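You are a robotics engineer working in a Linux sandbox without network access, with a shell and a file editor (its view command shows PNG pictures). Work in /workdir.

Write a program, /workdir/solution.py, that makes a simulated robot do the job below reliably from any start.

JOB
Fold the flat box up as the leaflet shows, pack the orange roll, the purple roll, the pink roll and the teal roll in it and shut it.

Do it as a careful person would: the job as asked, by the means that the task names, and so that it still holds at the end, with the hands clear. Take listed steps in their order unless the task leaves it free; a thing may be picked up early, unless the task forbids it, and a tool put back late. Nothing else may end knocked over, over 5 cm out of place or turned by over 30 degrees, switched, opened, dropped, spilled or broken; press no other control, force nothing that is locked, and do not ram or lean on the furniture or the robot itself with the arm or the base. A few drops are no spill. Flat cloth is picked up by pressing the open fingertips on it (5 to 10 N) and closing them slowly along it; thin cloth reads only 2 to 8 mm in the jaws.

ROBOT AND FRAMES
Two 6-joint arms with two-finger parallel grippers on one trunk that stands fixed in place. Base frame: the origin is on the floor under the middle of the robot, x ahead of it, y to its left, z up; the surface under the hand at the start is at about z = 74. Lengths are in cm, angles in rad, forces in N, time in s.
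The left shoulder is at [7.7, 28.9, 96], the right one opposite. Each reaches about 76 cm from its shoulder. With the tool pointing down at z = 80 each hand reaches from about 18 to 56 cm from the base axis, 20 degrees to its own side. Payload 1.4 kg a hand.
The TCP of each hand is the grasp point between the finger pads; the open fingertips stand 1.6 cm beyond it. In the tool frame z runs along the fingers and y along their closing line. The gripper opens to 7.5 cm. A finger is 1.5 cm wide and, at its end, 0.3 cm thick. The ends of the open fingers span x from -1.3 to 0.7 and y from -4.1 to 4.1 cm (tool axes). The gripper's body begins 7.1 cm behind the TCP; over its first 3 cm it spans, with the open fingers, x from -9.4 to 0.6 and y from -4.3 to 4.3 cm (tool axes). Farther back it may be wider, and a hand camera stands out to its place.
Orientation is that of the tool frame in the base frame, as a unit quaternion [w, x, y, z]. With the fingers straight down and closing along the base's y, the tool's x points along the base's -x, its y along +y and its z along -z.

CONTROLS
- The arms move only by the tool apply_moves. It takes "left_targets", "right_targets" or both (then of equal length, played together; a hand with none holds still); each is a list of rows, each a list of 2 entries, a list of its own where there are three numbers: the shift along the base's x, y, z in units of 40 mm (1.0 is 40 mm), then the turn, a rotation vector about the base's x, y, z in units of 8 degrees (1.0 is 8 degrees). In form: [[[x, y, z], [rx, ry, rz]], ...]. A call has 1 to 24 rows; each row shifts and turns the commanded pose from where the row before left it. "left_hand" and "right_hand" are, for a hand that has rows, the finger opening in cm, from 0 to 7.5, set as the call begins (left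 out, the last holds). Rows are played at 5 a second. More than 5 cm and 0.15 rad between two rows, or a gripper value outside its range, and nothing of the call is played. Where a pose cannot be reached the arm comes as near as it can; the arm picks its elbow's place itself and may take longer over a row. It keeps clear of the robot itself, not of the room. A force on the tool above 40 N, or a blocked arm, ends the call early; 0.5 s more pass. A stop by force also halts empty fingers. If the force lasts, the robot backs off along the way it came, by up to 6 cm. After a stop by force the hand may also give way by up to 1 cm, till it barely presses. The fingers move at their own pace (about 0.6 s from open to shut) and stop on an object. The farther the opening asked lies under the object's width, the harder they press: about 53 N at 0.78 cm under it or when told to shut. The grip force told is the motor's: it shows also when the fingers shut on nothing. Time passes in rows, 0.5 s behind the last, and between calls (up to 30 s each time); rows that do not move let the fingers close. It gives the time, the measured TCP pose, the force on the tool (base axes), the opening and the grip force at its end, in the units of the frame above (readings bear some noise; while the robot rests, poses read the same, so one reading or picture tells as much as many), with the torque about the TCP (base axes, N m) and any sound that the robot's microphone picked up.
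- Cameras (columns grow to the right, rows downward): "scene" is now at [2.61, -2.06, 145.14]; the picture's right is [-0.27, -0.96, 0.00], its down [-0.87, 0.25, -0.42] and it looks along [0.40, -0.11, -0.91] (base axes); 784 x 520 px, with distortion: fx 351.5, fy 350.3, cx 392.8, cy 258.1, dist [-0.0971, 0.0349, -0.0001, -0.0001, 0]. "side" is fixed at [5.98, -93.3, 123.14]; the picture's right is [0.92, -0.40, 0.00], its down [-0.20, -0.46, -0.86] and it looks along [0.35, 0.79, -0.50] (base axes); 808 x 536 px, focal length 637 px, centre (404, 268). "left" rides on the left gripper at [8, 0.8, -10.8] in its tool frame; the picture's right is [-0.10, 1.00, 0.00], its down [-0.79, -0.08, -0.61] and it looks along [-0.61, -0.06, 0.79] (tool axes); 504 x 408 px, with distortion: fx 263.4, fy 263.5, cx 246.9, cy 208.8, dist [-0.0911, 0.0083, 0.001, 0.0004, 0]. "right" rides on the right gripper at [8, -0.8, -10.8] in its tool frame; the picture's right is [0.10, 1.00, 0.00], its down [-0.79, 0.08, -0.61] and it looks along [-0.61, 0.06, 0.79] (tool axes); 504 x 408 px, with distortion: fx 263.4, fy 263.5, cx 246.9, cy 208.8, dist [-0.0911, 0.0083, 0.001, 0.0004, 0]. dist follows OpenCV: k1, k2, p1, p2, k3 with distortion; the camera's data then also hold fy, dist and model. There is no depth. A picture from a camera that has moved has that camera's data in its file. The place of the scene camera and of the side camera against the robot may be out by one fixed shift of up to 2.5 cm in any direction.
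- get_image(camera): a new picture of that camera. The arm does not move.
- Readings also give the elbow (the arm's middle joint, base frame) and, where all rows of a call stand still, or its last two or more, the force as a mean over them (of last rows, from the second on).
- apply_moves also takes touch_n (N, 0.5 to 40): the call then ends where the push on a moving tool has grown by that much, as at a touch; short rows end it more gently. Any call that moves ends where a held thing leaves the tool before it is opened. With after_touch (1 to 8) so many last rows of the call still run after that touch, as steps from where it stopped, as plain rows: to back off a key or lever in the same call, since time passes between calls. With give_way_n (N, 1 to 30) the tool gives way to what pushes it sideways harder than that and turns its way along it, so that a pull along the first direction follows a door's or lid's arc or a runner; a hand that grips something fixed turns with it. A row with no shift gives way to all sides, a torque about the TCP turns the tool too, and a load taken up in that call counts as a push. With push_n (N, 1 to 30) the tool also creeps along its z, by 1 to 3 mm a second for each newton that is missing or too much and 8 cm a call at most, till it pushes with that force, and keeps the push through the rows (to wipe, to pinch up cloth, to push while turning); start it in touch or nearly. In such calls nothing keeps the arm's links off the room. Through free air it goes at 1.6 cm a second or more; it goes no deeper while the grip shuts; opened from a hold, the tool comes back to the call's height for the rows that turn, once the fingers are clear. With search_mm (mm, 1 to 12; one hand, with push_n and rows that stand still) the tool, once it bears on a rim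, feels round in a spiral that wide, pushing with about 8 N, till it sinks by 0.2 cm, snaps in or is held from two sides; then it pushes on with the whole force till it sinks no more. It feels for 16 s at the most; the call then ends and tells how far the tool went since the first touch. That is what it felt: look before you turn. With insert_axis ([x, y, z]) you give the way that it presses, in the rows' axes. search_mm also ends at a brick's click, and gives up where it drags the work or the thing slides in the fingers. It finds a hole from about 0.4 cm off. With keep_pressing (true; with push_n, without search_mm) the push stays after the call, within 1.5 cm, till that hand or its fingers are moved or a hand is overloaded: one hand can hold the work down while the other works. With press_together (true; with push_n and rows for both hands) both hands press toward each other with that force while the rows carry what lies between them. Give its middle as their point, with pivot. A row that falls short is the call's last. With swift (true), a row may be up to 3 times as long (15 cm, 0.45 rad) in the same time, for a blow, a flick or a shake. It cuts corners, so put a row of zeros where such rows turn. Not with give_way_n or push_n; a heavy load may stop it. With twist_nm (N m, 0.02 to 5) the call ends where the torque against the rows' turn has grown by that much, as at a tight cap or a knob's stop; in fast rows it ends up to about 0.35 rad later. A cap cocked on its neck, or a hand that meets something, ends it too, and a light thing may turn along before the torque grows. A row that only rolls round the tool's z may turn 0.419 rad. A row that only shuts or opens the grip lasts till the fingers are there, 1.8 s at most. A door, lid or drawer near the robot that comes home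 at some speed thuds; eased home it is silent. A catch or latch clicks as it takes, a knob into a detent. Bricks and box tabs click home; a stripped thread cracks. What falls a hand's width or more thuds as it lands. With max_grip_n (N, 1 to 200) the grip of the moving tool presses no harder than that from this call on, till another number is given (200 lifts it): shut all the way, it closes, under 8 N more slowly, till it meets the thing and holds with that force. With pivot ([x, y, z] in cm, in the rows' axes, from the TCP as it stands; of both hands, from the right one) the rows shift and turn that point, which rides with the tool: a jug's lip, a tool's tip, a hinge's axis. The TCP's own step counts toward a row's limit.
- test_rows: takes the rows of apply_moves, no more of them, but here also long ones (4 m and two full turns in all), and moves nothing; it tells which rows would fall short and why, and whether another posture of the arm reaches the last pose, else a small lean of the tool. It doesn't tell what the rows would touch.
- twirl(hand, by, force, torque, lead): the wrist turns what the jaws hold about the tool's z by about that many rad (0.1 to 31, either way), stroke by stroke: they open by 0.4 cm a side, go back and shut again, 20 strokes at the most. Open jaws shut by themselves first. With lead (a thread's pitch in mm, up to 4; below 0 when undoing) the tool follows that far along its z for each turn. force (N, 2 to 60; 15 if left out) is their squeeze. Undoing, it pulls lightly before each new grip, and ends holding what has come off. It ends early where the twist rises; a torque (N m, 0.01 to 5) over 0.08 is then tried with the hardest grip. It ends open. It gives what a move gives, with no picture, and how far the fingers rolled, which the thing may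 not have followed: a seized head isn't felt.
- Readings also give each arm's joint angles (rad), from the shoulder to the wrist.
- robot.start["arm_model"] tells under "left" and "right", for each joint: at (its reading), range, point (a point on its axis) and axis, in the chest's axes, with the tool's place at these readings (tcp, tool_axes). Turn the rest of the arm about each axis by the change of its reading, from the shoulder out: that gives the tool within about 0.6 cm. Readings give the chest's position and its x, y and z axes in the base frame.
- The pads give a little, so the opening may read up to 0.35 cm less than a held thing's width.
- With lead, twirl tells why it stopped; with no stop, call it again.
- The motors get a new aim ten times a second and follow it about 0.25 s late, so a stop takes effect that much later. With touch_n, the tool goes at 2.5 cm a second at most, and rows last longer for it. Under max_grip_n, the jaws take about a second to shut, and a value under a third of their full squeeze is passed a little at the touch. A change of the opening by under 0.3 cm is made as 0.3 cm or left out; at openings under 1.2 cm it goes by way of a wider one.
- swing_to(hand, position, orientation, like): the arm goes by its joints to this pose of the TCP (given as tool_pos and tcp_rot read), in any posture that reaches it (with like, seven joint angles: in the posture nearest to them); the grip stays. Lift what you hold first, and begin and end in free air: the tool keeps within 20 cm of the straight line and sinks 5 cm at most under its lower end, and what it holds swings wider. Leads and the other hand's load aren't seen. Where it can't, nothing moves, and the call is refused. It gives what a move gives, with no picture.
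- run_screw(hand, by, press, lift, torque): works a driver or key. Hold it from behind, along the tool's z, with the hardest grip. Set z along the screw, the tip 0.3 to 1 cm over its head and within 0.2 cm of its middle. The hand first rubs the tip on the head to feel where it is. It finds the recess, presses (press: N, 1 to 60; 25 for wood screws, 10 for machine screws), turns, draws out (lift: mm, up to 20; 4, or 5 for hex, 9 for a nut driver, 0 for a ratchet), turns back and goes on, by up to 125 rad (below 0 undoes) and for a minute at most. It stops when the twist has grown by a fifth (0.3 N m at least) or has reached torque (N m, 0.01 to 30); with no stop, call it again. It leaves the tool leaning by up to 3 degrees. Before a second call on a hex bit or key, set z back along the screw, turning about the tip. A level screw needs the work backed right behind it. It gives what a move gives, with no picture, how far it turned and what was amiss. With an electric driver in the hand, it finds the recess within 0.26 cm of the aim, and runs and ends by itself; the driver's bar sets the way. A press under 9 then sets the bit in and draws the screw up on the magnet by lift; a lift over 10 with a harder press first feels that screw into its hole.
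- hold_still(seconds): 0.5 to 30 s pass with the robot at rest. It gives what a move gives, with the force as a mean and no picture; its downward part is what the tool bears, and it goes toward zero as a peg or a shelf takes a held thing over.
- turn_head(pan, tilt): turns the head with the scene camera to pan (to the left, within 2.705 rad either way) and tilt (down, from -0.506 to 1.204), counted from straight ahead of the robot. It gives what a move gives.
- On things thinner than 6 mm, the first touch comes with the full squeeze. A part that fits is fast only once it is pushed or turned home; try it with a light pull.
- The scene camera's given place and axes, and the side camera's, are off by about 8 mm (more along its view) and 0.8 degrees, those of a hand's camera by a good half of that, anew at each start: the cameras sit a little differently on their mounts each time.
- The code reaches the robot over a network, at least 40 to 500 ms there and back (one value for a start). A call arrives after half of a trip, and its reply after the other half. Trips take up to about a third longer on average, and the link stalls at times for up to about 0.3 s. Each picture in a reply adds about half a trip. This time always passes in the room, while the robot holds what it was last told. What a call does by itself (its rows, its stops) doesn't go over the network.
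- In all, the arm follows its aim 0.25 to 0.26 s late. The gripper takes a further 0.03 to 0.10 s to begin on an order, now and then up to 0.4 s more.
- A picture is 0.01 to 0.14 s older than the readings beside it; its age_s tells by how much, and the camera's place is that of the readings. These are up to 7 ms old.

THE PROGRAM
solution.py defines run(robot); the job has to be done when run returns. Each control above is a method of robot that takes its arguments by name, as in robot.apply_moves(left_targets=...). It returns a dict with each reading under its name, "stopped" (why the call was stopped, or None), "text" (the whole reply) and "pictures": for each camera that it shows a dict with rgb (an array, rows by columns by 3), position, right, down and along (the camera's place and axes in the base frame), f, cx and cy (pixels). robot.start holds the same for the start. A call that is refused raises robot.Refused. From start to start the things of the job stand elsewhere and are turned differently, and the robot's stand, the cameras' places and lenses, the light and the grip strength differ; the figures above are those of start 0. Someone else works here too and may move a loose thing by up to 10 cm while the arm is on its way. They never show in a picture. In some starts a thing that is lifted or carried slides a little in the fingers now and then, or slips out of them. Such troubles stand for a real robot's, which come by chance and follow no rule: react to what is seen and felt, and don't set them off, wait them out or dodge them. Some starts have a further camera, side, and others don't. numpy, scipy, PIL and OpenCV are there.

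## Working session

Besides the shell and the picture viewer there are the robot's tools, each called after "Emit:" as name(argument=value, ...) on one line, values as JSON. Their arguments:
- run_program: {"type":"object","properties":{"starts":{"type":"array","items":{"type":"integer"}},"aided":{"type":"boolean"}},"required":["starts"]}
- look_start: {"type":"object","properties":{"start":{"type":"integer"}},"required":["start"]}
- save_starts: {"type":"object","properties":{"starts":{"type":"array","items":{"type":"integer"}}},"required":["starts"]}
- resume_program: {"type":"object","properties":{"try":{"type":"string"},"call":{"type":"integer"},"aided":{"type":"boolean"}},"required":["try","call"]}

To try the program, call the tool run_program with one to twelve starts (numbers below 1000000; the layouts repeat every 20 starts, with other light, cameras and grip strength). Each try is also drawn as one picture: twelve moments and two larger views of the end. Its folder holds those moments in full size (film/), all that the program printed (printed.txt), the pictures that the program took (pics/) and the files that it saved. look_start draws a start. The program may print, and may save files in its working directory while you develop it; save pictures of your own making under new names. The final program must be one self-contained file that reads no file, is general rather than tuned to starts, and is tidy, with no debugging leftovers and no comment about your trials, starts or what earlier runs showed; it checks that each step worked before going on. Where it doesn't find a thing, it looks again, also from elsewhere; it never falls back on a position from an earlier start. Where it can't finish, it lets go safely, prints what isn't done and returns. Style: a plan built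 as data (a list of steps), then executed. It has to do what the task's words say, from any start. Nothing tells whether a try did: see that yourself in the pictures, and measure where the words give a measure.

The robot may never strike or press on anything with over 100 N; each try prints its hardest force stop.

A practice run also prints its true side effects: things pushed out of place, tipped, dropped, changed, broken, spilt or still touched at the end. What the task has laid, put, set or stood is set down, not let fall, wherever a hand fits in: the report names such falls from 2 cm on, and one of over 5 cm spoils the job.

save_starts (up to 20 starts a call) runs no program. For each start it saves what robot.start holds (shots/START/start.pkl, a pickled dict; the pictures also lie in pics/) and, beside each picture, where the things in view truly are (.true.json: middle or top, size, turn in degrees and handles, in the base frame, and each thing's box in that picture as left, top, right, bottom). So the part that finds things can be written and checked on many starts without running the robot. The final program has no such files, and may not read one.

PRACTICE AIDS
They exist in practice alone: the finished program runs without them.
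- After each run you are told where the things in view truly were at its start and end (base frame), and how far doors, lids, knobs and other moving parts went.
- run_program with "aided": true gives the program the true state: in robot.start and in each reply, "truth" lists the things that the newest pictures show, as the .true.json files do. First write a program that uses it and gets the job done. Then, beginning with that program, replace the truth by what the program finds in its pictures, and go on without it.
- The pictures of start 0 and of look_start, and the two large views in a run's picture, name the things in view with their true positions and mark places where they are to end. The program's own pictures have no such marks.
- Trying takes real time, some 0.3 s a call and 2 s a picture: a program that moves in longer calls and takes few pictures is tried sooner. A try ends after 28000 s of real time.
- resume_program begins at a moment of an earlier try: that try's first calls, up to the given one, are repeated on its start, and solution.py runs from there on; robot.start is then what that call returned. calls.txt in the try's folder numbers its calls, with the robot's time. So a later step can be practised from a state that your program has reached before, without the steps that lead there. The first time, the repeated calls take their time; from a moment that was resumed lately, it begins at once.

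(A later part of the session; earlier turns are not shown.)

```bash
cd /workdir; cat src/a_geom.py src/c_robot.py
```

```text
import copy

import cv2
import numpy as np
from scipy.spatial.transform import Rotation

# ---------------------------------------------------------------- geometry
# Lengths are in cm. Hinge angles and leans are in degrees, joint angles in radians.

TABLE = 74.0
X, Y, UP = np.eye(3)
HANDS = ("left", "right")


class Failed(Exception):
    """A step did not work."""


def vec(*values):
    return np.array(values, float)


def unit(v):
    return v / (np.linalg.norm(v, axis=-1, keepdims=True) + 1e-12)


def sin(degrees):
    return np.sin(np.radians(degrees))


def cos(degrees):
    return np.cos(np.radians(degrees))


def turn(axis, degrees):
    return cv2.Rodrigues(np.asarray(axis, float) * np.radians(degrees))[0]


def rotation_vector(R):
    return Rotation.from_matrix(R).as_rotvec()


def about(k, radians):
    """Rotations about base axis k, for an array of angles."""
    i, j = (k + 1) % 3, (k + 2) % 3
    R = np.zeros(np.shape(radians) + (3, 3))
    R[..., k, k] = 1
    R[..., i, i] = R[..., j, j] = np.cos(radians)
    R[..., j, i] = np.sin(radians)
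    R[..., i, j] = -R[..., j, i]
    return R


def between(a, b, t):
    """The pose a share t of the way from pose a to pose b."""
    return a[0] + (b[0] - a[0]) * t, cv2.Rodrigues(rotation_vector(b[1] @ a[1].T) * t)[0] @ a[1]


# ---------------------------------------------------------------- the arms' shape

SHOULDER, UPPER_ARM, FOREARM, WRIST = vec(2, 0, 0), vec(0, 0, 26.4), vec(24.5, 0, 6), vec(7.4, 0, 0)
WRIST_TO_TCP = vec(4.4, 0, 16.63)
TOOL_AT_ZERO = np.array([[0, 0, 1.0], [0, 1, 0], [-1, 0, 0]])
LOWEST = vec(-2.58, -1.536, -1.536, -1.536, -1.536, -2.059)
HIGHEST = vec(2.58, 2.059, 1.483, 1.536, 1.536, 2.059)
TIP = 1.6
WIDE = 7.4

# Balls (x, y, z, radius; tool axes) that cover a finger, counted from its pad, and the rest of the hand.
FINGER_BALLS = np.array([(x, y, z, r) for xs, y, z, r in (
    ((0,), .2, 1.0, .8), ((-.3, -1.6), .3, -.3, 1.0), ((-.4, -2.1, -3.5), .5, -2.0, 1.25),
    ((-.6, -3, -5.2), .9, -3.9, 1.5), ((-.7, -3.2, -5.7, -8), 1.2, -5.9, 1.7)) for x in xs])
HAND_BALLS = np.array([(x, y, -8.3, 2.4) for x in (-1.4, -4.4, -7.4) for y in (-2.4, 2.4)]
                      + [(-4.4, 0, z, 3.3) for z in (-10.5, -13.5, -16.5)]
                      + [(1, 0, -11, 1.2), (3.5, 0, -11, 1.2), (6, 0, -11, 1.2), (8.8, 0, -11.8, 2.2)])


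class Linkage:
    """Kinematics of one arm. Joints are counted from the pose with the upper arm up and the hand ahead."""

    def __init__(self, base):
        self.base = base

    def frames(self, q):
        """Joint places, joint axes and the tool's pose."""
        yaw = about(2, q[..., 0])
        upper, fore, pitch = (yaw @ about(1, q[..., 1:n].sum(-1)) for n in (2, 3, 4))
        R = pitch @ about(2, q[..., 4]) @ about(0, q[..., 5]) @ TOOL_AT_ZERO
        shoulder = self.base + yaw @ SHOULDER
        elbow = shoulder + upper @ UPPER_ARM
        bend = elbow + fore @ FOREARM
        wrist = bend + pitch @ WRIST
        places = np.stack([self.base + 0 * wrist, shoulder, elbow, bend, wrist, wrist], -2)
        axes = np.stack([yaw[..., 2], yaw[..., 1], yaw[..., 1], yaw[..., 1], pitch[..., 2], R[..., 2]], -2)
        return places, axes, wrist + R @ WRIST_TO_TCP, R

    def pose(self, q):
        return self.frames(q)[2:]

    def jacobian(self, q, point=None):
        places, axes, p, _ = self.frames(q)
        return np.vstack([np.cross(axes, (p if point is None else point) - places).T, axes.T])

    def joints(self, p, R):
        """The joints for a pose; NaN beyond the arm's length."""
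        w = p - R @ WRIST_TO_TCP - self.base
        yaw = np.arctan2(w[..., 1], w[..., 0])
        M = about(2, -yaw) @ R @ TOOL_AT_ZERO.T
        pitch = np.arctan2(-M[..., 2, 0], M[..., 0, 0])
        out = np.hypot(w[..., 0], w[..., 1]) - SHOULDER[0] - WRIST[0] * np.cos(pitch)
        up = w[..., 2] + WRIST[0] * np.sin(pitch)
        a, b = UPPER_ARM[2], np.linalg.norm(FOREARM)
        c = (out ** 2 + up ** 2 - a * a - b * b) / (2 * a * b)
        bend = np.arccos(np.where(np.abs(c) < 1, c, np.nan))
        shoulder = np.arctan2(out, up) - np.arctan2(b * np.sin(bend), a + b * np.cos(bend))
        elbow = bend - np.arctan2(FOREARM[0], FOREARM[2])
        return np.stack([yaw, shoulder, elbow, pitch - shoulder - elbow,
                         np.arcsin(np.clip(M[..., 1, 0], -1, 1)), np.arctan2(-M[..., 1, 2], M[..., 1, 1])], -1)

    def balls(self, q, opening):
        """Centres and radii of balls that cover the arm: the fingers first, the camera last."""
        places, axes, p, R = self.frames(q)
        shoulder, elbow, bend, wrist = (places[..., k, :] for k in (1, 2, 3, 4))
        crook = elbow + about(2, q[..., 0]) @ about(1, q[..., 1] + q[..., 2]) @ vec(3, 0, 5.5)
        links = [shoulder + (elbow - shoulder) * t for t in (.3, .55, .8, 1)]
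        links += [crook + (bend - crook) * t for t in (0, .25, .5, .75, 1)] + [wrist + 4.5 * axes[..., 4, :]]
        finger = FINGER_BALLS + [0, opening / 2, 0, 0]
        hand = np.vstack([finger, finger * [1, -1, 1, 1], HAND_BALLS])
        on_hand = p[..., None, :] + hand[:, :3] @ np.swapaxes(R, -1, -2)
        n = 2 * len(finger)
        centres = np.concatenate([on_hand[..., :n, :], np.stack(links, -2), on_hand[..., n:, :]], -2)
        return centres, np.r_[hand[:n, 3], np.full(len(links), 4.2), hand[n:, 3]]


# ---------------------------------------------------------------- the box's shape
# Box axes: the origin is in the middle of the base, on the table; y points to the front wall,
# x to the side that is called far.

HALF = 0.15


def mirrored(outline):
    return [(-x, y) for x, y in outline[::-1]]


SIDE = [(8.15, -8.3), (12.07, -8.3), (12.07, 8.3), (8.15, 8.3)]
FRONT_EAR = [(8.38, 8.3), (11.9, 8.3), (11.9, 11.45), (10.95, 13.3), (8.38, 13.3)]
BACK_EAR = [(8.38, -12.9), (10.95, -12.9), (11.9, -11.1), (11.9, -8.3), (8.38, -8.3)]
WING = [(7.7, -28.25), (10.8, -27.05), (10.8, -16.5), (10.3, -15.4), (9.4, -14.3), (8.5, -13.6), (7.7, -13.25)]
SLOTS = [[(x, 7.85), (x + 3.6, 7.85), (x + 3.6, 8.2), (x, 8.2)] for x in (-6.3, 2.7)]

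# Each panel on the flat blank: its parent, the middle of its crease, the way it points from there,
# its outline (counter-clockwise) and which sides of that outline are cut edges.
PANELS = {
    "base": (None, None, None, [(-8.15, -8.66), (8.15, -8.66), (8.15, 8.67), (-8.15, 8.67)], ()),
    "far side": ("base", (8.15, 0), X, SIDE, (1,)),
    "near side": ("base", (-8.15, 0), -X, mirrored(SIDE), (1,)),
    "far front ear": ("far side", (10.15, 8.3), Y, FRONT_EAR, (1, 2, 3, 4)),
    "near front ear": ("near side", (-10.15, 8.3), Y, mirrored(FRONT_EAR), (0, 1, 2, 4)),
    "far back ear": ("far side", (10.15, -8.3), -Y, BACK_EAR, (0, 1, 2, 4)),
    "near back ear": ("near side", (-10.15, -8.3), -Y, mirrored(BACK_EAR), (1, 2, 3, 4)),
    "front wall": ("base", (0, 8.67), Y, [(-8.2, 8.67), (8.2, 8.67), (8.2, 12.56), (-8.2, 12.56)], (1, 3)),
    "wall top": ("front wall", (0, 12.56), Y, [(-7.85, 12.56), (7.85, 12.56), (7.85, 13.24), (-7.85, 13.24)], (1, 3)),
    "inner wall": ("wall top", (0, 13.24), Y, [(-7.85, 13.24), (7.85, 13.24), (7.55, 16.95), (-7.55, 16.95)], (1, 2, 3)),
    "back wall": ("base", (0, -8.66), -Y, [(-8.15, -12.58), (8.15, -12.58), (8.15, -8.66), (-8.15, -8.66)], (1, 3)),
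    "lid": ("back wall", (0, -12.58), -Y, [(-7.7, -28.85), (7.7, -28.85), (7.7, -12.58), (-7.7, -12.58)], ()),
    "far wing": ("lid", (7.7, -21.5), X, WING, (0, 1, 2, 3, 4, 5)),
    "near wing": ("lid", (-7.7, -21.5), -X, mirrored(WING), (0, 1, 2, 3, 4, 5)),
    "flap": ("lid", (0, -28.85), -Y, [(-6.05, -31.95), (6.05, -31.95), (7.2, -28.85), (-7.2, -28.85)], (0, 1, 3)),
}
NAMES = list(PANELS)


def family(name):
    """A panel and all that hang on it."""
    return [name] + [n for child in NAMES if PANELS[child][0] == name for n in family(child)]


def panel_planes():
    """Each panel as the planes (normal, offset) round it, its two faces first, and which of them are cut."""
    planes, cut = np.zeros((len(NAMES), 9, 4)), np.zeros((len(NAMES), 9), bool)
    planes[:] = (0, 0, 1, HALF)
    planes[:, 1] = (0, 0, -1, HALF)
    for k, name in enumerate(NAMES):
        outline = np.array(PANELS[name][3])
        along = unit(np.roll(outline, -1, 0) - outline)
        normal = np.c_[along[:, 1], -along[:, 0]]
        planes[k, 2:2 + len(outline)] = np.c_[normal, np.zeros(len(outline)), (normal * outline).sum(1)]
        cut[k, [2 + i for i in PANELS[name][4]]] = True
    return planes, cut


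def edge_points(step=0.4):
    """Points on both rims of all edges but the tabs', with their tangents and their panels' numbers."""
    edges = [(k, PANELS[n][3], i) for k, n in enumerate(NAMES) for i in range(len(PANELS[n][3]))]
    edges += [(0, slot[::-1], i) for slot in SLOTS for i in (0, 2)]
    points, tangents, owners = [], [], []
    for k, outline, i in edges:
        a, b = vec(*outline[i], 0), vec(*outline[(i + 1) % len(outline)], 0)
        length = np.linalg.norm(b - a)
        count = max(1, int((length - .4) / step))
        for t in (np.arange(count) + .5) / count * (length - .4) + .2:
            point = a + unit(b - a) * t
            for z in () if point[1] > 16.9 and 2.6 < abs(point[0]) < 6.4 else (HALF, -HALF):
                points.append(point + UP * z)
                tangents.append(unit(b - a))
                owners.append(k)
    return np.array(points), np.array(tangents), np.array(owners)


PLANES, CUT = panel_planes()
EDGE_POINTS, EDGE_TANGENTS, EDGE_OWNERS = edge_points()


class Box:
    """Where the box lies (x, y, heading) and how far each crease is folded."""

    def __init__(self, place, angles=None):
        self.place = np.array(place, float)
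        self.angles = dict(angles or {name: 0.0 for name in NAMES[1:]})
        self.R = turn(UP, self.place[2])
        self.origin = vec(*self.place[:2], TABLE)
        frames = {"base": (self.R, self.origin + UP * HALF)}
        for name in NAMES[1:]:
            parent, crease, way = PANELS[name][:3]
            R, shift = frames[parent]
            Q, crease = turn(np.cross(way, UP), self.angles[name]), vec(*crease, 0)
            frames[name] = R @ Q, shift + R @ (crease - Q @ crease)
        self.turns, self.shifts = (np.array([frames[n][i] for n in NAMES]) for i in (0, 1))

    def folded(self, changes):
        return Box(self.place, {**self.angles, **changes})

    def at(self, point):
        """A point in box axes, in the base frame."""
        return self.origin + np.asarray(point, float) @ self.R.T

    def on(self, name, point):
        """A point of a panel, given as on the flat blank, in the base frame."""
        k = NAMES.index(name)
        return self.shifts[k] + np.asarray(point, float) @ self.turns[k].T

    def crease(self, name):
        """The middle and the axis of a panel's crease."""
        _, middle, way = PANELS[name][:3]
        return self.on(name, vec(*middle, 0)), self.turns[NAMES.index(name)] @ np.cross(way, UP)

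    def planes(self):
        normals = PLANES[..., :3] @ self.turns.transpose(0, 2, 1)
        return normals, PLANES[..., 3] + (normals * self.shifts[:, None]).sum(-1)

    def distance(self, points):
        """About how far points are from the card."""
        normals, offsets = self.planes()
        out = (points @ normals.reshape(-1, 3).T).reshape(points.shape[:-1] + offsets.shape) - offsets
        return np.hypot(np.maximum(out[..., :2].max(-1), 0), np.maximum(out[..., 2:].max(-1), 0)).min(-1)

    def cast(self, eye, rays):
        """What rays meet (0 nothing, 1 a cut edge, 2 a face of the card) and how far away."""
        normals, offsets = self.planes()
        slope = (rays @ normals.reshape(-1, 3).T).reshape((-1,) + offsets.shape) + 1e-12
        t = (offsets - normals @ eye) / slope
        entry = np.where(slope < 0, t, -np.inf)
        depth = entry.max(-1)
        depth[(depth > np.where(slope > 0, t, np.inf).min(-1)) | (depth < 0)] = np.inf
        rows, first = np.arange(len(rays)), depth.argmin(1)
        depth, plane = depth[rows, first], entry[rows, first].argmax(1)
        kind = np.where(np.isinf(depth), 0, np.where(CUT[first, plane], 1, 2))
        spot = (eye + rays * np.where(kind > 0, depth, 0)[:, None] - self.origin) @ self.R
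        for slot in SLOTS:
            kind[(first == 0) & ((spot[:, :2] > slot[0]) & (spot[:, :2] < slot[2])).all(1)] = 1
        return kind, depth


# ---------------------------------------------------------------- moving the arms

STIFFNESS = vec(8000, 8000, 8000, 1000, 1000, 1000)        # of the motors, N cm / rad
FLEX = vec(2, 2, 3, 10, 10, 10) * 1e-5                     # of what the motors do not read, rad / N cm
STICTION = vec(.0065, .020, .0165, .015, .015, .014)       # how far friction lets a joint trail, rad
PLATFORM = vec(-40, -42, 79), vec(16.6, 42, 86)             # corners of the plate that carries the arms
ERRORS = {"left": slice(3, 9), "right": slice(9, 15), "scene": slice(15, 21)}


class Stopped(Failed):
    """The robot ended a move early."""


def wrench(force, lever=(0, 0, 0)):
    """A force that acts at lever from the TCP."""
    return np.r_[force, np.cross(lever, force)]


def block_distance(points, low, high):
    return np.linalg.norm(np.maximum(np.maximum(low - points, points - high), 0), axis=-1)


class Arm(Linkage):
    """One arm. Its true joints are the read ones plus an offset that the hand camera measures."""

    def __init__(self, name, start):
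        points = np.array(start["arm_model"][name]["point"]) @ np.array(start["chest axes"]) + start["chest position"]
        super().__init__(vec(*points[0, :2], points[1, 2]))
        self.name = name
        self.offset = np.zeros(6)
        self.mounts = []
        self.unsure = False
        self.read(start)
        self.accept()
        (p, R), view = self.reading, View(start["pictures"][name])
        self.camera = R.T @ (view.eye - p), R.T @ view.R

    def read(self, reply):
        w, *xyz = reply[self.name + "_tcp_rot"]
        self.reading = vec(*reply[self.name + "_tool_pos"]), Rotation.from_quat([*xyz, w]).as_matrix()
        self.felt = vec(*reply[self.name + "_force"], *np.multiply(reply[self.name + "_torque"], 100))
        self.opening = reply[self.name + "_opening"]
        self.squeeze = reply[self.name + "_finger_force"]

    def accept(self):
        """Take the measured pose as the commanded one, as the robot does after a stop."""
        self.told = self.reading
        self.aim = self.joints(*self.reading)
        self.slack, self.trim, self.load = np.zeros((3, 6))

    @property
    def q(self):
        q = self.joints(*self.reading) + self.offset
        torque = self.jacobian(q).T @ self.felt
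        return q + FLEX * (torque - np.clip(torque, -STICTION * STIFFNESS, STICTION * STIFFNESS))

    @property
    def now(self):
        return self.pose(self.q)

    @property
    def goal(self):
        return self.aim + self.offset

    def margin(self, q):
        """How far joints are from their limits; negative where they cannot be reached."""
        q = q - self.offset
        return np.nan_to_num(np.minimum(q - LOWEST, HIGHEST - q).min(-1), nan=-1)

    def give(self, q, load):
        """How far the joints yield to a load that the hand exerts."""
        return (self.jacobian(q).T @ load) * (1 / STIFFNESS + FLEX)

    def command(self, q, load):
        """The pose to command so that the arm, for all its friction, gets to joints q and exerts load there."""
        aim = q - self.offset
        self.slack = np.clip(self.slack + 5 * (aim - self.aim), -STICTION, STICTION)
        self.aim, self.load = aim, load
        ahead = aim + self.slack + self.trim + self.give(q, load)
        self.told = self.pose(np.clip(ahead, LOWEST + .004, HIGHEST - .004))
        return self.told


class Robot:
    """The two arms, and what is known of the things round them."""

    def __init__(self, api):
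        self.api = api
        self.arms = {name: Arm(name, api.start) for name in HANDS}
        self.box = None
        self.leaflet = None
        self.low_things = []
        self.scene_error = np.zeros(6)
        self.doubt = np.diag(np.r_[np.zeros(15), 1.5, 1.5, 1.5, .012, .012, .012] ** 2)
        for name, arm in self.arms.items():
            J = arm.jacobian(arm.q)[:3]
            self.doubt[ERRORS[name], ERRORS[name]] = np.linalg.inv(np.diag(np.radians([1.5, 3, 3, 4, 2.5, 2.5]) ** -2) + J.T @ J)

    def take(self, reply):
        for arm in self.arms.values():
            arm.read(reply)
        return reply

    def play(self, paths, grips=None, loads=None, squeeze=None, wait=0, **options):
        """Play joint paths, one row a point. A hand's load grows to the given one over the first rows."""
        count = max(map(len, paths.values())) + wait
        poses = {}
        for name, path in paths.items():
            arm = self.arms[name]
            if arm.margin(np.array(path)).min() < -.03:
                raise Failed(f"the {name} arm cannot reach there")
        for name, path in paths.items():
            arm = self.arms[name]
            before, after = arm.load, (loads or {}).get(name, np.zeros(6))
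            shares = np.minimum(1, np.arange(1, count + 1) / min(4, count))[:, None]
            ramp = after if np.ndim(after) == 2 else before + (after - before) * shares
            poses[name] = [arm.told] + [arm.command(path[min(i, len(path) - 1)], ramp[min(i, len(ramp) - 1)])
                                        for i in range(count)]
        rows = {name: [] for name in paths}
        for i in range(count):
            steps = {name: (p[i + 1][0] - p[i][0], rotation_vector(p[i + 1][1] @ p[i][1].T)) for name, p in poses.items()}
            parts = 1 + int(max(max(np.linalg.norm(a) / 4.5, np.linalg.norm(b) / .14) for a, b in steps.values()))
            for name, (a, b) in steps.items():
                rows[name] += [[list(a / 4 / parts), list(np.degrees(b) / 8 / parts)]] * parts
        options.update({name + "_hand": float(np.clip(width, 0, 7.5)) for name, width in (grips or {}).items()})
        if squeeze:
            options["max_grip_n"] = squeeze
        for i in range(0, max(map(len, rows.values())), 24):
            reply = self.take(self.api.apply_moves(**{n + "_targets": r[i:i + 24] for n, r in rows.items()}, **options))
            trouble = reply["stopped"] or next((f"{k}: {v}" for k, v in reply.items() if "out of reach" in k), None)
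            if trouble:
                for name, arm in self.arms.items():
                    if name in paths or name in trouble:
                        arm.accept()
                        arm.unsure = True
                raise Stopped(trouble)
        return reply

    def move(self, arm, *poses, step=1.5, swing=5, grip=None, load=None, **options):
        """Move one hand through poses on straight lines, by step cm or swing degrees a row at most."""
        path, last = [], arm.pose(arm.goal)
        for pose in poses or [last]:
            angle = np.degrees(np.linalg.norm(rotation_vector(pose[1] @ last[1].T)))
            count = max(1, int(np.ceil(max(np.linalg.norm(pose[0] - last[0]) / step, angle / swing))))
            path += [arm.joints(*between(last, pose, (i + 1) / count)) for i in range(count)]
            last = pose
        return self.play({arm.name: path}, None if grip is None else {arm.name: grip},
                         None if load is None else {arm.name: load}, **options)

    def settle(self, arm, within=.12):
        """Trim the command until the free hand is where it was sent."""
        for _ in range(4):
            error = arm.goal - arm.q
            effects = arm.jacobian(arm.q, arm.now[0] + TIP * arm.now[1][:, 2]) * error * vec(1, 1, 1, 8, 8, 8)[:, None]
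            if np.linalg.norm(effects.sum(1)) < within:
                return
            wrong = np.linalg.norm(effects, axis=0) > within / 2
            arm.trim = np.clip(arm.trim + error * wrong * .8, -.04, .04)
            arm.slack = np.where(wrong, np.sign(error) * STICTION, arm.slack)
            self.move(arm, wait=1)

    def other(self, arm):
        return self.arms["left" if arm.name == "right" else "right"]

    def clearance(self, arm, q, opening, box=None, touching=False, other=True):
        """How far the arm stays from everything at joints q. Touching fingers are not kept off card and table."""
        centres, radii = arm.balls(np.nan_to_num(q), opening)
        soft = centres[..., 2] - TABLE
        if box or self.box:
            soft = np.minimum(soft, (box or self.box).distance(centres))
        if touching:
            soft[..., :2 * len(FINGER_BALLS)] = np.inf
        as_read = arm.balls(np.nan_to_num(q) - arm.offset, opening)[0]
        gaps = [soft, block_distance(centres, *PLATFORM) - .5, block_distance(as_read, *PLATFORM) - .5]
        if self.leaflet is not None:
            gaps.append((centres - self.leaflet[0]) @ self.leaflet[1])
        for middle, radius, top in self.low_things:
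            out = np.maximum(np.linalg.norm(centres[..., :2] - middle[:2], axis=-1) - radius, 0)
            gaps.append(np.hypot(out, np.maximum(centres[..., 2] - top, 0)))
        if other:
            partner = self.other(arm)
            places, sizes = partner.balls(partner.goal if other is True else other[0], partner.opening if other is True else other[1])
            squares = (centres ** 2).sum(-1)[..., None] + (places ** 2).sum(-1) - 2 * centres @ places.T
            gaps.append((np.sqrt(np.maximum(squares, 0)) - sizes).min(-1) - 2)
        return (np.min(gaps, 0) - radii).min(-1)

    def travel(self, arm, pose, grip=None):
        """Go to a pose through free air, round whatever is in the way."""
        start, end = arm.goal, arm.joints(*pose)
        if arm.margin(end) < 0:
            raise Failed(f"the {arm.name} arm cannot reach there")
        width = max(arm.opening, grip or 0)

        def line(*stops):
            return np.concatenate([np.linspace(a, b, 2 + int(np.abs((b - a) * vec(55, 45, 40, 30, 28, 22)).max() / 2.5))[1:]
                                   for a, b in zip(stops, stops[1:])])

        def raised(q, by):
            p, R = arm.pose(q)
            options = [arm.joints(p + UP * by, turn(np.cross(p - arm.base, UP) / 45, lean) @ R) for lean in (0, 15, 30, 50)]
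            return next((o for o in options if arm.margin(o) > 0), q)

        ends = self.clearance(arm, np.array([start, end]), width)
        routes = [()] + [(raised(start, a), raised(end, b)) for a, b in ((4, 4), (9, 9), (3, 14), (14, 3), (18, 18))]
        random = np.random.default_rng(0)
        for _ in range(150):
            via = np.clip(raised((start + end) / 2, 8) + random.normal(0, .4, 6), LOWEST + .1, HIGHEST - .1)
            routes.append((raised(start, random.uniform(0, 14)), via, raised(end, random.uniform(0, 14))))
        best = -np.inf, None
        for route in routes:
            path = line(start, *route, end)
            steps = np.arange(1, len(path) + 1)
            wanted = np.minimum(2.5, np.minimum(ends[0] - .2 + .2 * steps, ends[1] - .4 + .2 * steps[::-1]))
            spare = (self.clearance(arm, path, width) - wanted).min()
            best = max(best, (spare, path), key=lambda pair: pair[0])
            if spare >= 0:
                break
        if best[0] < -1.5:
            raise Failed(f"no free way for the {arm.name} hand")
        arm.trim = np.zeros(6)
        self.play({arm.name: best[1]}, None if grip is None else {arm.name: grip}, wait=2)
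        if arm.unsure:
            *xyz, w = Rotation.from_matrix(arm.told[1]).as_quat()
            self.take(self.api.swing_to(hand=arm.name, position=list(arm.told[0]), orientation=[w, *xyz]))
            arm.unsure = False

    # ------------------------------------------------------------ looking

    def view(self, camera):
        """A new picture. A hand camera's pose is corrected by all that is known of its arm."""
        view = View(self.api.get_image(camera=camera)["pictures"][camera])
        if camera in self.arms:
            arm = self.arms[camera]
            place, axes = arm.camera
            arm.reading = placed(view.eye, view.R @ axes.T, place)
            if len(arm.mounts) < 5 and (arm.opening > 5 or not arm.mounts):
                arm.mounts.append(mount_shift(view, arm.reading, arm.opening))
            p, R = arm.now
            view.eye, view.R = p + R @ (place + np.median(arm.mounts, 0)), R @ axes
        else:
            view.shift(self.scene_error)
        balls = [[part[:-4 if name == camera else None] for part in arm.balls(arm.q, arm.opening)]
                 for name, arm in self.arms.items()]
        view.balls = np.vstack([b[0] for b in balls]), np.concatenate([b[1] for b in balls]) + .1
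        return view

    def look(self, camera, ranges=None, slid=.6):
        """Measure the box with a camera, and with it that camera's own errors.

        ranges gives for each crease in doubt the span that its angle may lie in;
        slid is how far the box may have moved.
        """
        view, box, ranges = self.view(camera), self.box, ranges or {}
        doubt = self.doubt + np.diag(np.r_[slid, slid, 3 * slid, np.zeros(18)] ** 2)
        link = np.zeros((6, 21))
        link[:, :3] = -np.array([[*X, 0, 0, 0], [*Y, 0, 0, 0], np.radians([*np.cross(UP, view.eye - box.origin), *UP])]).T
        arm = self.arms.get(camera)
        link[:, ERRORS[camera]] = arm.jacobian(arm.q, view.eye) if arm else np.eye(6)
        prior = link @ doubt @ link.T + np.diag(vec(.15, .15, .15, .007, .007, .007) ** 2)
        loose = {name: 3.0 for name in NAMES[1:] if box.angles[name] and name not in ranges}
        fit = best_fit(view, box, prior, loose if arm else {}, ranges)
        self.seen = fit
        if not fit.good:
            raise Failed("the box is not seen where it should be")
        gain = doubt @ link.T @ np.linalg.inv(prior)
        change = gain @ fit.change
        self.doubt = doubt - gain @ (prior - fit.spread) @ gain.T
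        for name, each in self.arms.items():
            each.offset = each.offset + change[ERRORS[name]]
        self.scene_error = self.scene_error + change[ERRORS["scene"]]
        self.box = Box(box.place + change[:3], fit.box.angles)
        return fit
```

```bash
cd /workdir; cat src/b_vision.py src/d_fold.py src/e_roll.py
```

```text
# ---------------------------------------------------------------- pictures

def sample(image, pixels):
    """The image's values at pixels, which have two leading axes."""
    pixels = np.asarray(pixels, np.float32)
    return cv2.remap(image, pixels[..., 0], pixels[..., 1], cv2.INTER_LINEAR, borderMode=cv2.BORDER_REPLICATE)


class View:
    """A picture with its camera. Balls stand for the arms in it."""

    def __init__(self, picture):
        self.rgb = np.asarray(picture["rgb"])
        self.eye = np.array(picture["position"], float)
        self.R = Rotation.from_matrix(np.array([picture[k] for k in ("right", "down", "along")]).T).as_matrix()
        self.focal = vec(picture["f"], picture.get("fy", picture["f"]))
        self.centre = vec(picture["cx"], picture["cy"])
        self.lens = np.array(picture.get("dist", [0] * 5), float)
        self.size = np.array(self.rgb.shape[1::-1])
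        self.balls = np.zeros((0, 3)), np.zeros(0)
        smooth = cv2.GaussianBlur(self.rgb.astype(np.float32), (0, 0), .7)
        self.brown, self.light = smooth[..., 0] - smooth[..., 2], smooth.mean(-1)

    def shift(self, change):
        self.eye = self.eye + change[:3]
        self.R = cv2.Rodrigues(np.array(change[3:6]))[0] @ self.R

    def project(self, points):
        q = (points - self.eye) @ self.R
        u = q[..., :2] / np.maximum(q[..., 2:], 1e-3)
        u = u * np.minimum(1, 1.7 / (np.linalg.norm(u, axis=-1, keepdims=True) + 1e-9))
        r = (u * u).sum(-1, keepdims=True)
        k1, k2, p1, p2, k3 = self.lens
        tilt = vec(p2, p1)
        return (u * (1 + r * (k1 + r * (k2 + r * k3)) + 2 * (u @ tilt)[..., None]) + r * tilt) * self.focal + self.centre

    def on_plane(self, pixels, z):
        K = np.array([[self.focal[0], 0, self.centre[0]], [0, self.focal[1], self.centre[1]], [0, 0, 1]])
        u = cv2.undistortPointsIter(np.array(pixels, float).reshape(-1, 1, 2), K, self.lens, None, None, (3, 30, 1e-7))
        rays = np.c_[u[:, 0], np.ones(len(u))] @ self.R.T
        return self.eye + rays * ((z - self.eye[2]) / rays[:, 2:])

    def sees(self, points, border=5):
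        """Whether points are in the picture and not behind an arm."""
        pixels = self.project(points)
        rays, centres = unit(points - self.eye), self.balls[0] - self.eye
        along = rays @ centres.T
        hidden = ((centres ** 2).sum(1) - along ** 2 < self.balls[1] ** 2) & (along > 0)
        hidden &= along - self.balls[1] < np.linalg.norm(points - self.eye, axis=1)[:, None]
        return (pixels > border).all(1) & (pixels < self.size - border - 1).all(1) & ~hidden.any(1)


# The outline of a finger as its camera sees it: x, distance beyond the pad, z (tool axes).
FINGER_BACK = np.array([(.55, .07, 1.56), (.55, .28, 1.56), (.55, .75, -1.1), (.55, 2.34, -4.9)])
FINGER_PAD = np.array([(.3, .07, 1.8), (-.7, .07, 1.73), (-1.4, .07, 1.07), (-4.2, .07, -3.07)])


def mount_shift(view, pose, opening):
    """How far a hand camera sits off its told place (tool axes), found from the fingers' outline."""
    points, tangents = [], []
    for side in (-1, 1):
        for line, way in ((FINGER_BACK, 1), (FINGER_PAD, -1)):
            line = (line + [0, opening / 2, 0]) * [1, side, 1]
            for a, b in zip(line, line[1:]):
                count = int(np.clip(np.linalg.norm(b - a) * 6, 2, 14))
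                points += [a + (b - a) * (i + .5) / count for i in range(count)]
                tangents += [unit(b - a) * way * side] * count
    p, R = pose
    points, tangents = np.array(points) @ R.T + p, np.array(tangents) @ R.T
    normals = unit(view.project(points + .05 * tangents) - view.project(points))[:, ::-1] * [1, -1]
    light = np.log(view.light + 40)
    best = np.zeros(3)
    for step, count, width in ((.17, 10, 3), (.05, 4, 1.5), (.02, 3, 1.2)):
        shifts = best + np.stack(np.meshgrid(*[np.arange(-count, count + 1) * step] * 3), -1).reshape(-1, 3)
        pixels = view.project(points - (shifts @ R.T)[:, None])
        rise = sample(light, pixels + normals * width) - sample(light, pixels - normals * width)
        best = shifts[np.clip(rise, -.2, .4).mean(1).argmax()]
    steps = np.arange(-3, 3.1, .25)
    for _ in range(2):
        pixels = view.project(points - R @ best)
        rise = np.maximum(np.diff(sample(view.light, pixels[:, None] + normals[:, None] * steps[:, None])), 1e-3) ** 2
        offsets = (rise * (steps[1:] - .125)).sum(1) / rise.sum(1)
        J = ((view.project(points - R @ best - .01 * R.T[:, None]) - pixels) * normals).sum(-1).T / .01
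        weight = 1 / (1 + (offsets / .7) ** 2)
        best = best + np.linalg.solve((J.T * weight) @ J, (J.T * weight) @ offsets)
    return best


def card_edges(view, box, names=NAMES):
    """Points where the card's brown should end in the picture, the pixel ways out of it, and their panels."""
    pick = np.isin(EDGE_OWNERS, [NAMES.index(n) for n in names])
    owners = EDGE_OWNERS[pick]
    points = np.einsum("nij,nj->ni", box.turns[owners], EDGE_POINTS[pick]) + box.shifts[owners]
    tangents = np.einsum("nij,nj->ni", box.turns[owners], EDGE_TANGENTS[pick])
    seen = view.sees(points)
    points, tangents, owners = points[seen], tangents[seen], owners[seen]
    depth = np.linalg.norm(points - view.eye, axis=1)
    across = unit(np.cross(tangents, points - view.eye)) * (depth / view.focal[0])[:, None]
    kinds, depths = box.cast(view.eye, unit(np.concatenate([points + k * across for k in (-1.6, -.3, .3, 1.6)]) - view.eye))
    face, depths = (kinds == 2).reshape(4, -1), depths.reshape(4, -1)
    good = (face[0] == face[1]) & (face[2] == face[3]) & (face[1] != face[2]) & (depths[1:3].min(0) > depth - .5)
    across *= np.where(face[0], 1, -1)[:, None]
    along = unit(view.project(points + .05 * tangents) - view.project(points))
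    normals = along[:, ::-1] * [1, -1]
    normals *= np.sign(((view.project(points + across) - view.project(points)) * normals).sum(1))[:, None]
    return points[good], normals[good], owners[good]


def brown_drop(view, pixels, normals, width=1.5):
    """How sharply the brown ends at pixels; about 0.3 at a clear edge."""
    inside, outside = pixels - normals * width, pixels + normals * width
    return (sample(view.brown, inside) - sample(view.brown, outside)) / (sample(view.light, inside) + 15)


def edge_offsets(view, points, normals, reach):
    """How many pixels from each point the brown really ends, and whether it does."""
    steps = np.arange(-reach, reach + .1, .5)
    pixels = view.project(points)[:, None] + normals[:, None] * steps[:, None]
    drop = brown_drop(view, pixels, normals[:, None])
    best = (np.minimum(drop, .25) + .2 * drop - .08 * (steps / reach) ** 2).argmax(1)
    weight = np.exp(-.5 * ((steps - steps[best, None]) / 1.2) ** 2) * np.maximum(drop, 1e-3) ** 3
    return (weight * steps).sum(1) / weight.sum(1), drop[np.arange(len(best)), best] > .07


def edge_score(view, box, names, slack=1.5):
    """Evidence for these panels' being as the box has them: edges found count for it, missing ones against."""
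    points, normals, _ = card_edges(view, box, names)
    if not len(points):
        return 0.0
    pixels = view.project(points)[:, None] + normals[:, None] * vec(-slack, 0, slack)[:, None]
    drop = (brown_drop(view, pixels, normals[:, None]) * [.8, 1, .8]).max(1)
    return float((np.clip(drop, 0, .2) / .2 - .3).sum())


class Fit:
    """A camera's pose against the box, and some creases, fitted to the card's edges.

    prior is the covariance of the camera's shift and turn; creases gives each free crease's spread.
    """

    def __init__(self, view, box, prior, creases, reaches, start=np.zeros(6), names=NAMES):
        self.view = view = copy.copy(view)
        view.shift(start)
        known = np.diag(np.r_[np.zeros(6), [1 / spread ** 2 for spread in creases.values()]])
        known[:6, :6] = np.linalg.inv(prior)
        total, information, self.agree, self.count = np.r_[start, np.zeros(len(creases))], known, 0, 0
        for reach in reaches:
            points, normals, owners = card_edges(view, box, names)
            if len(points) < 8:
                break
            offsets, found = edge_offsets(view, points, normals, reach)
            motions = [-axis + 0 * points for axis in np.eye(3)] + [-np.cross(axis, points - view.eye) for axis in np.eye(3)]
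            for name in creases:
                middle, axis = box.crease(name)
                moved = np.isin(owners, [NAMES.index(n) for n in family(name)])
                motions.append(np.cross(axis, points - middle) * moved[:, None] * np.radians(1))
            J = ((view.project(points + 1e-4 * np.array(motions)) - view.project(points)) * normals).sum(-1).T / 1e-4
            change = np.zeros(len(total))
            for scale in np.geomspace(reach, max(.7, reach / 6), 6):
                weight = found / (1 + ((offsets - J @ change) / scale) ** 2) ** 2 / (2.5 * scale) ** 2
                information = (J.T * weight) @ J + known
                change = np.linalg.solve(information, (J.T * weight) @ offsets - known @ total)
            total += change
            view.shift(change)
            box = box.folded({n: box.angles[n] + d for n, d in zip(creases, change[6:])})
            self.agree, self.count = int((found & (np.abs(offsets - J @ change) < 1.5)).sum()), len(points)
        self.box, self.change, spread = box, total[:6], np.linalg.inv(information)
        self.spread, self.spreads = spread[:6, :6], dict(zip(creases, np.sqrt(np.diag(spread)[6:])))
        self.score = edge_score(view, box, NAMES, 1) - self.change @ known[:6, :6] @ self.change

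    @property
    def good(self):
        return self.agree >= max(30, .6 * self.count)


def best_fit(view, box, prior, loose, ranges):
    """The best of several fits. loose gives the spread of creases that are about known, ranges the span of the rest."""
    pixels = view.focal[0] * np.sqrt(np.trace(prior[:3, :3]) / np.sum((view.eye - box.origin) ** 2) + np.trace(prior[3:, 3:]))
    reaches = [r for r in (40, 30, 20, 14, 9) if r < 2 * pixels] + [6, 4, 3]
    unsure = {n for name in ranges for n in family(name)}
    starts = [np.zeros(6)]
    if pixels > 12:
        starts += list(np.random.default_rng(0).multivariate_normal(np.zeros(6), prior, 5))
    sure = [n for n in NAMES if n not in unsure]
    fits = [Fit(view, box, prior, loose, reaches, start, names) for start in starts for names in ([sure, NAMES] if ranges else [sure])]
    best = max(fits, key=lambda fit: fit.score)
    free = {**loose, **{name: 8.0 for name in ranges}}
    for name in list(ranges) * min(2, len(ranges)):
        seed, angles = best, np.arange(ranges[name][0], ranges[name][1] + 1, 2.0)
        scores = np.array([edge_score(seed.view, seed.box.folded({name: a}), family(name)) for a in angles])
        peaks = [i for i in np.argsort(-scores) if scores[i] >= scores[max(0, i - 3):i + 4].max()]
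        fits = [Fit(view, seed.box.folded({name: angles[i]}), prior, free, (6, 4, 3), seed.change) for i in peaks[:4]]
        best = max(fits, key=lambda fit: fit.score)
    return best


# ---------------------------------------------------------------- placing a hand

def tool(line, roll=0, lean=0, flip=1):
    """Fingers down and closing along the level way line. roll lifts the finger on that side,
    lean swings the fingers to the left of line, and flip = -1 puts the camera on the other side."""
    y = line * flip
    return turn(np.cross(line, UP), roll) @ turn(line, lean) @ np.c_[np.cross(UP, y), y, -UP]


def placed(point, R, tip=(0, 0, TIP)):
    """The pose that brings a point of the tool to a point in the room."""
    return point - R @ np.asarray(tip, float), R


def lifted(pose, by):
    return pose[0] + UP * by, pose[1]


def merit(robot, arm, poses, opening=WIDE, **options):
    """How well the arm takes all these poses: negative if one is out of reach or not clear."""
    q = arm.joints(np.array([p for p, _ in poses]), np.array([R for _, R in poses]))
    margin = arm.margin(q).min()
    if margin < 0 or np.abs(np.diff(q[:, 5])).max(initial=0) > 2.5:
        return margin - 9
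    return min(margin * 10 - .4, robot.clearance(arm, q, opening, touching=True, **options).min())


def choose(options, rate, what):
    """The option with the highest rating, which has to be positive."""
    options = list(options)
    ratings = [rate(option) for option in options]
    if max(ratings) <= 0:
        raise Failed(f"no way to {what}")
    return options[int(np.argmax(ratings))]


# ---------------------------------------------------------------- folding a panel off the table

CREASE_SPRING = 1.15    # N cm / degree, of a crease as long as a wall


def springs_back_to(angle):
    return max(.6 * (angle - 13), 0)


def crease_torque(angle, rest):
    return CREASE_SPRING * (angle - max(rest, springs_back_to(angle)))


class Section:
    """Hand poses in a cut across a crease that lies on the table. Points are (out, up) from the crease."""

    def __init__(self, name, width, along, lean, flip):
        self.name, self.width, self.along, self.lean, self.flip = name, width, along, lean, flip

    def aim_at(self, box):
        middle, self.axis = box.crease(self.name)
        self.middle, self.out = middle + self.axis * self.along, unit(np.cross(UP, self.axis))
        return self

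    def point(self, out, up):
        return self.middle + self.out * out + UP * up

    def pose(self, point, roll, side=0, back=0):
        """The hand with its fingertips' line through point, which lies side cm outward of the jaws' middle."""
        R = tool(self.out, roll, self.lean, self.flip)
        corner = .55 * np.sign(self.lean * self.flip)
        return placed(self.point(*point), R, (corner, self.flip * side, TIP + back / cos(self.lean)))

    def load(self, pose, point, press, twist=0, inward=0):
        return wrench(-UP * press - self.out * inward, self.point(*point) - pose[0]) + np.r_[0, 0, 0, self.axis * twist]

    def edge(self, angle):
        return vec(self.width * cos(angle) + HALF * sin(angle), self.width * sin(angle) - HALF * cos(angle))

    def edge_grip(self, inset, roll, depth=0):
        """With the thumb inset from the crease and the edge depth up the other pad: angle, opening and thumb's place."""
        thumb = vec(-inset, HALF + .28 * sin(max(roll, 0)))
        angles = np.arange(0, 150, .5)
        out, up = self.edge(angles) - thumb[:, None]
        i = np.abs(up * cos(roll) - out * sin(roll) - depth).argmin()
        return angles[i], out[i] * cos(roll) + up[i] * sin(roll), thumb

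    def pinch(self, angle, roll, depth):
        """With the edge depth up the outer pad and the inner fingertip on the panel: the pose and the opening."""
        slant = min(angle - roll, 90)
        opening = (depth * cos(slant) + 2 * HALF) / sin(slant)
        return self.pose(self.edge(angle), roll, opening / 2, -depth), opening
```

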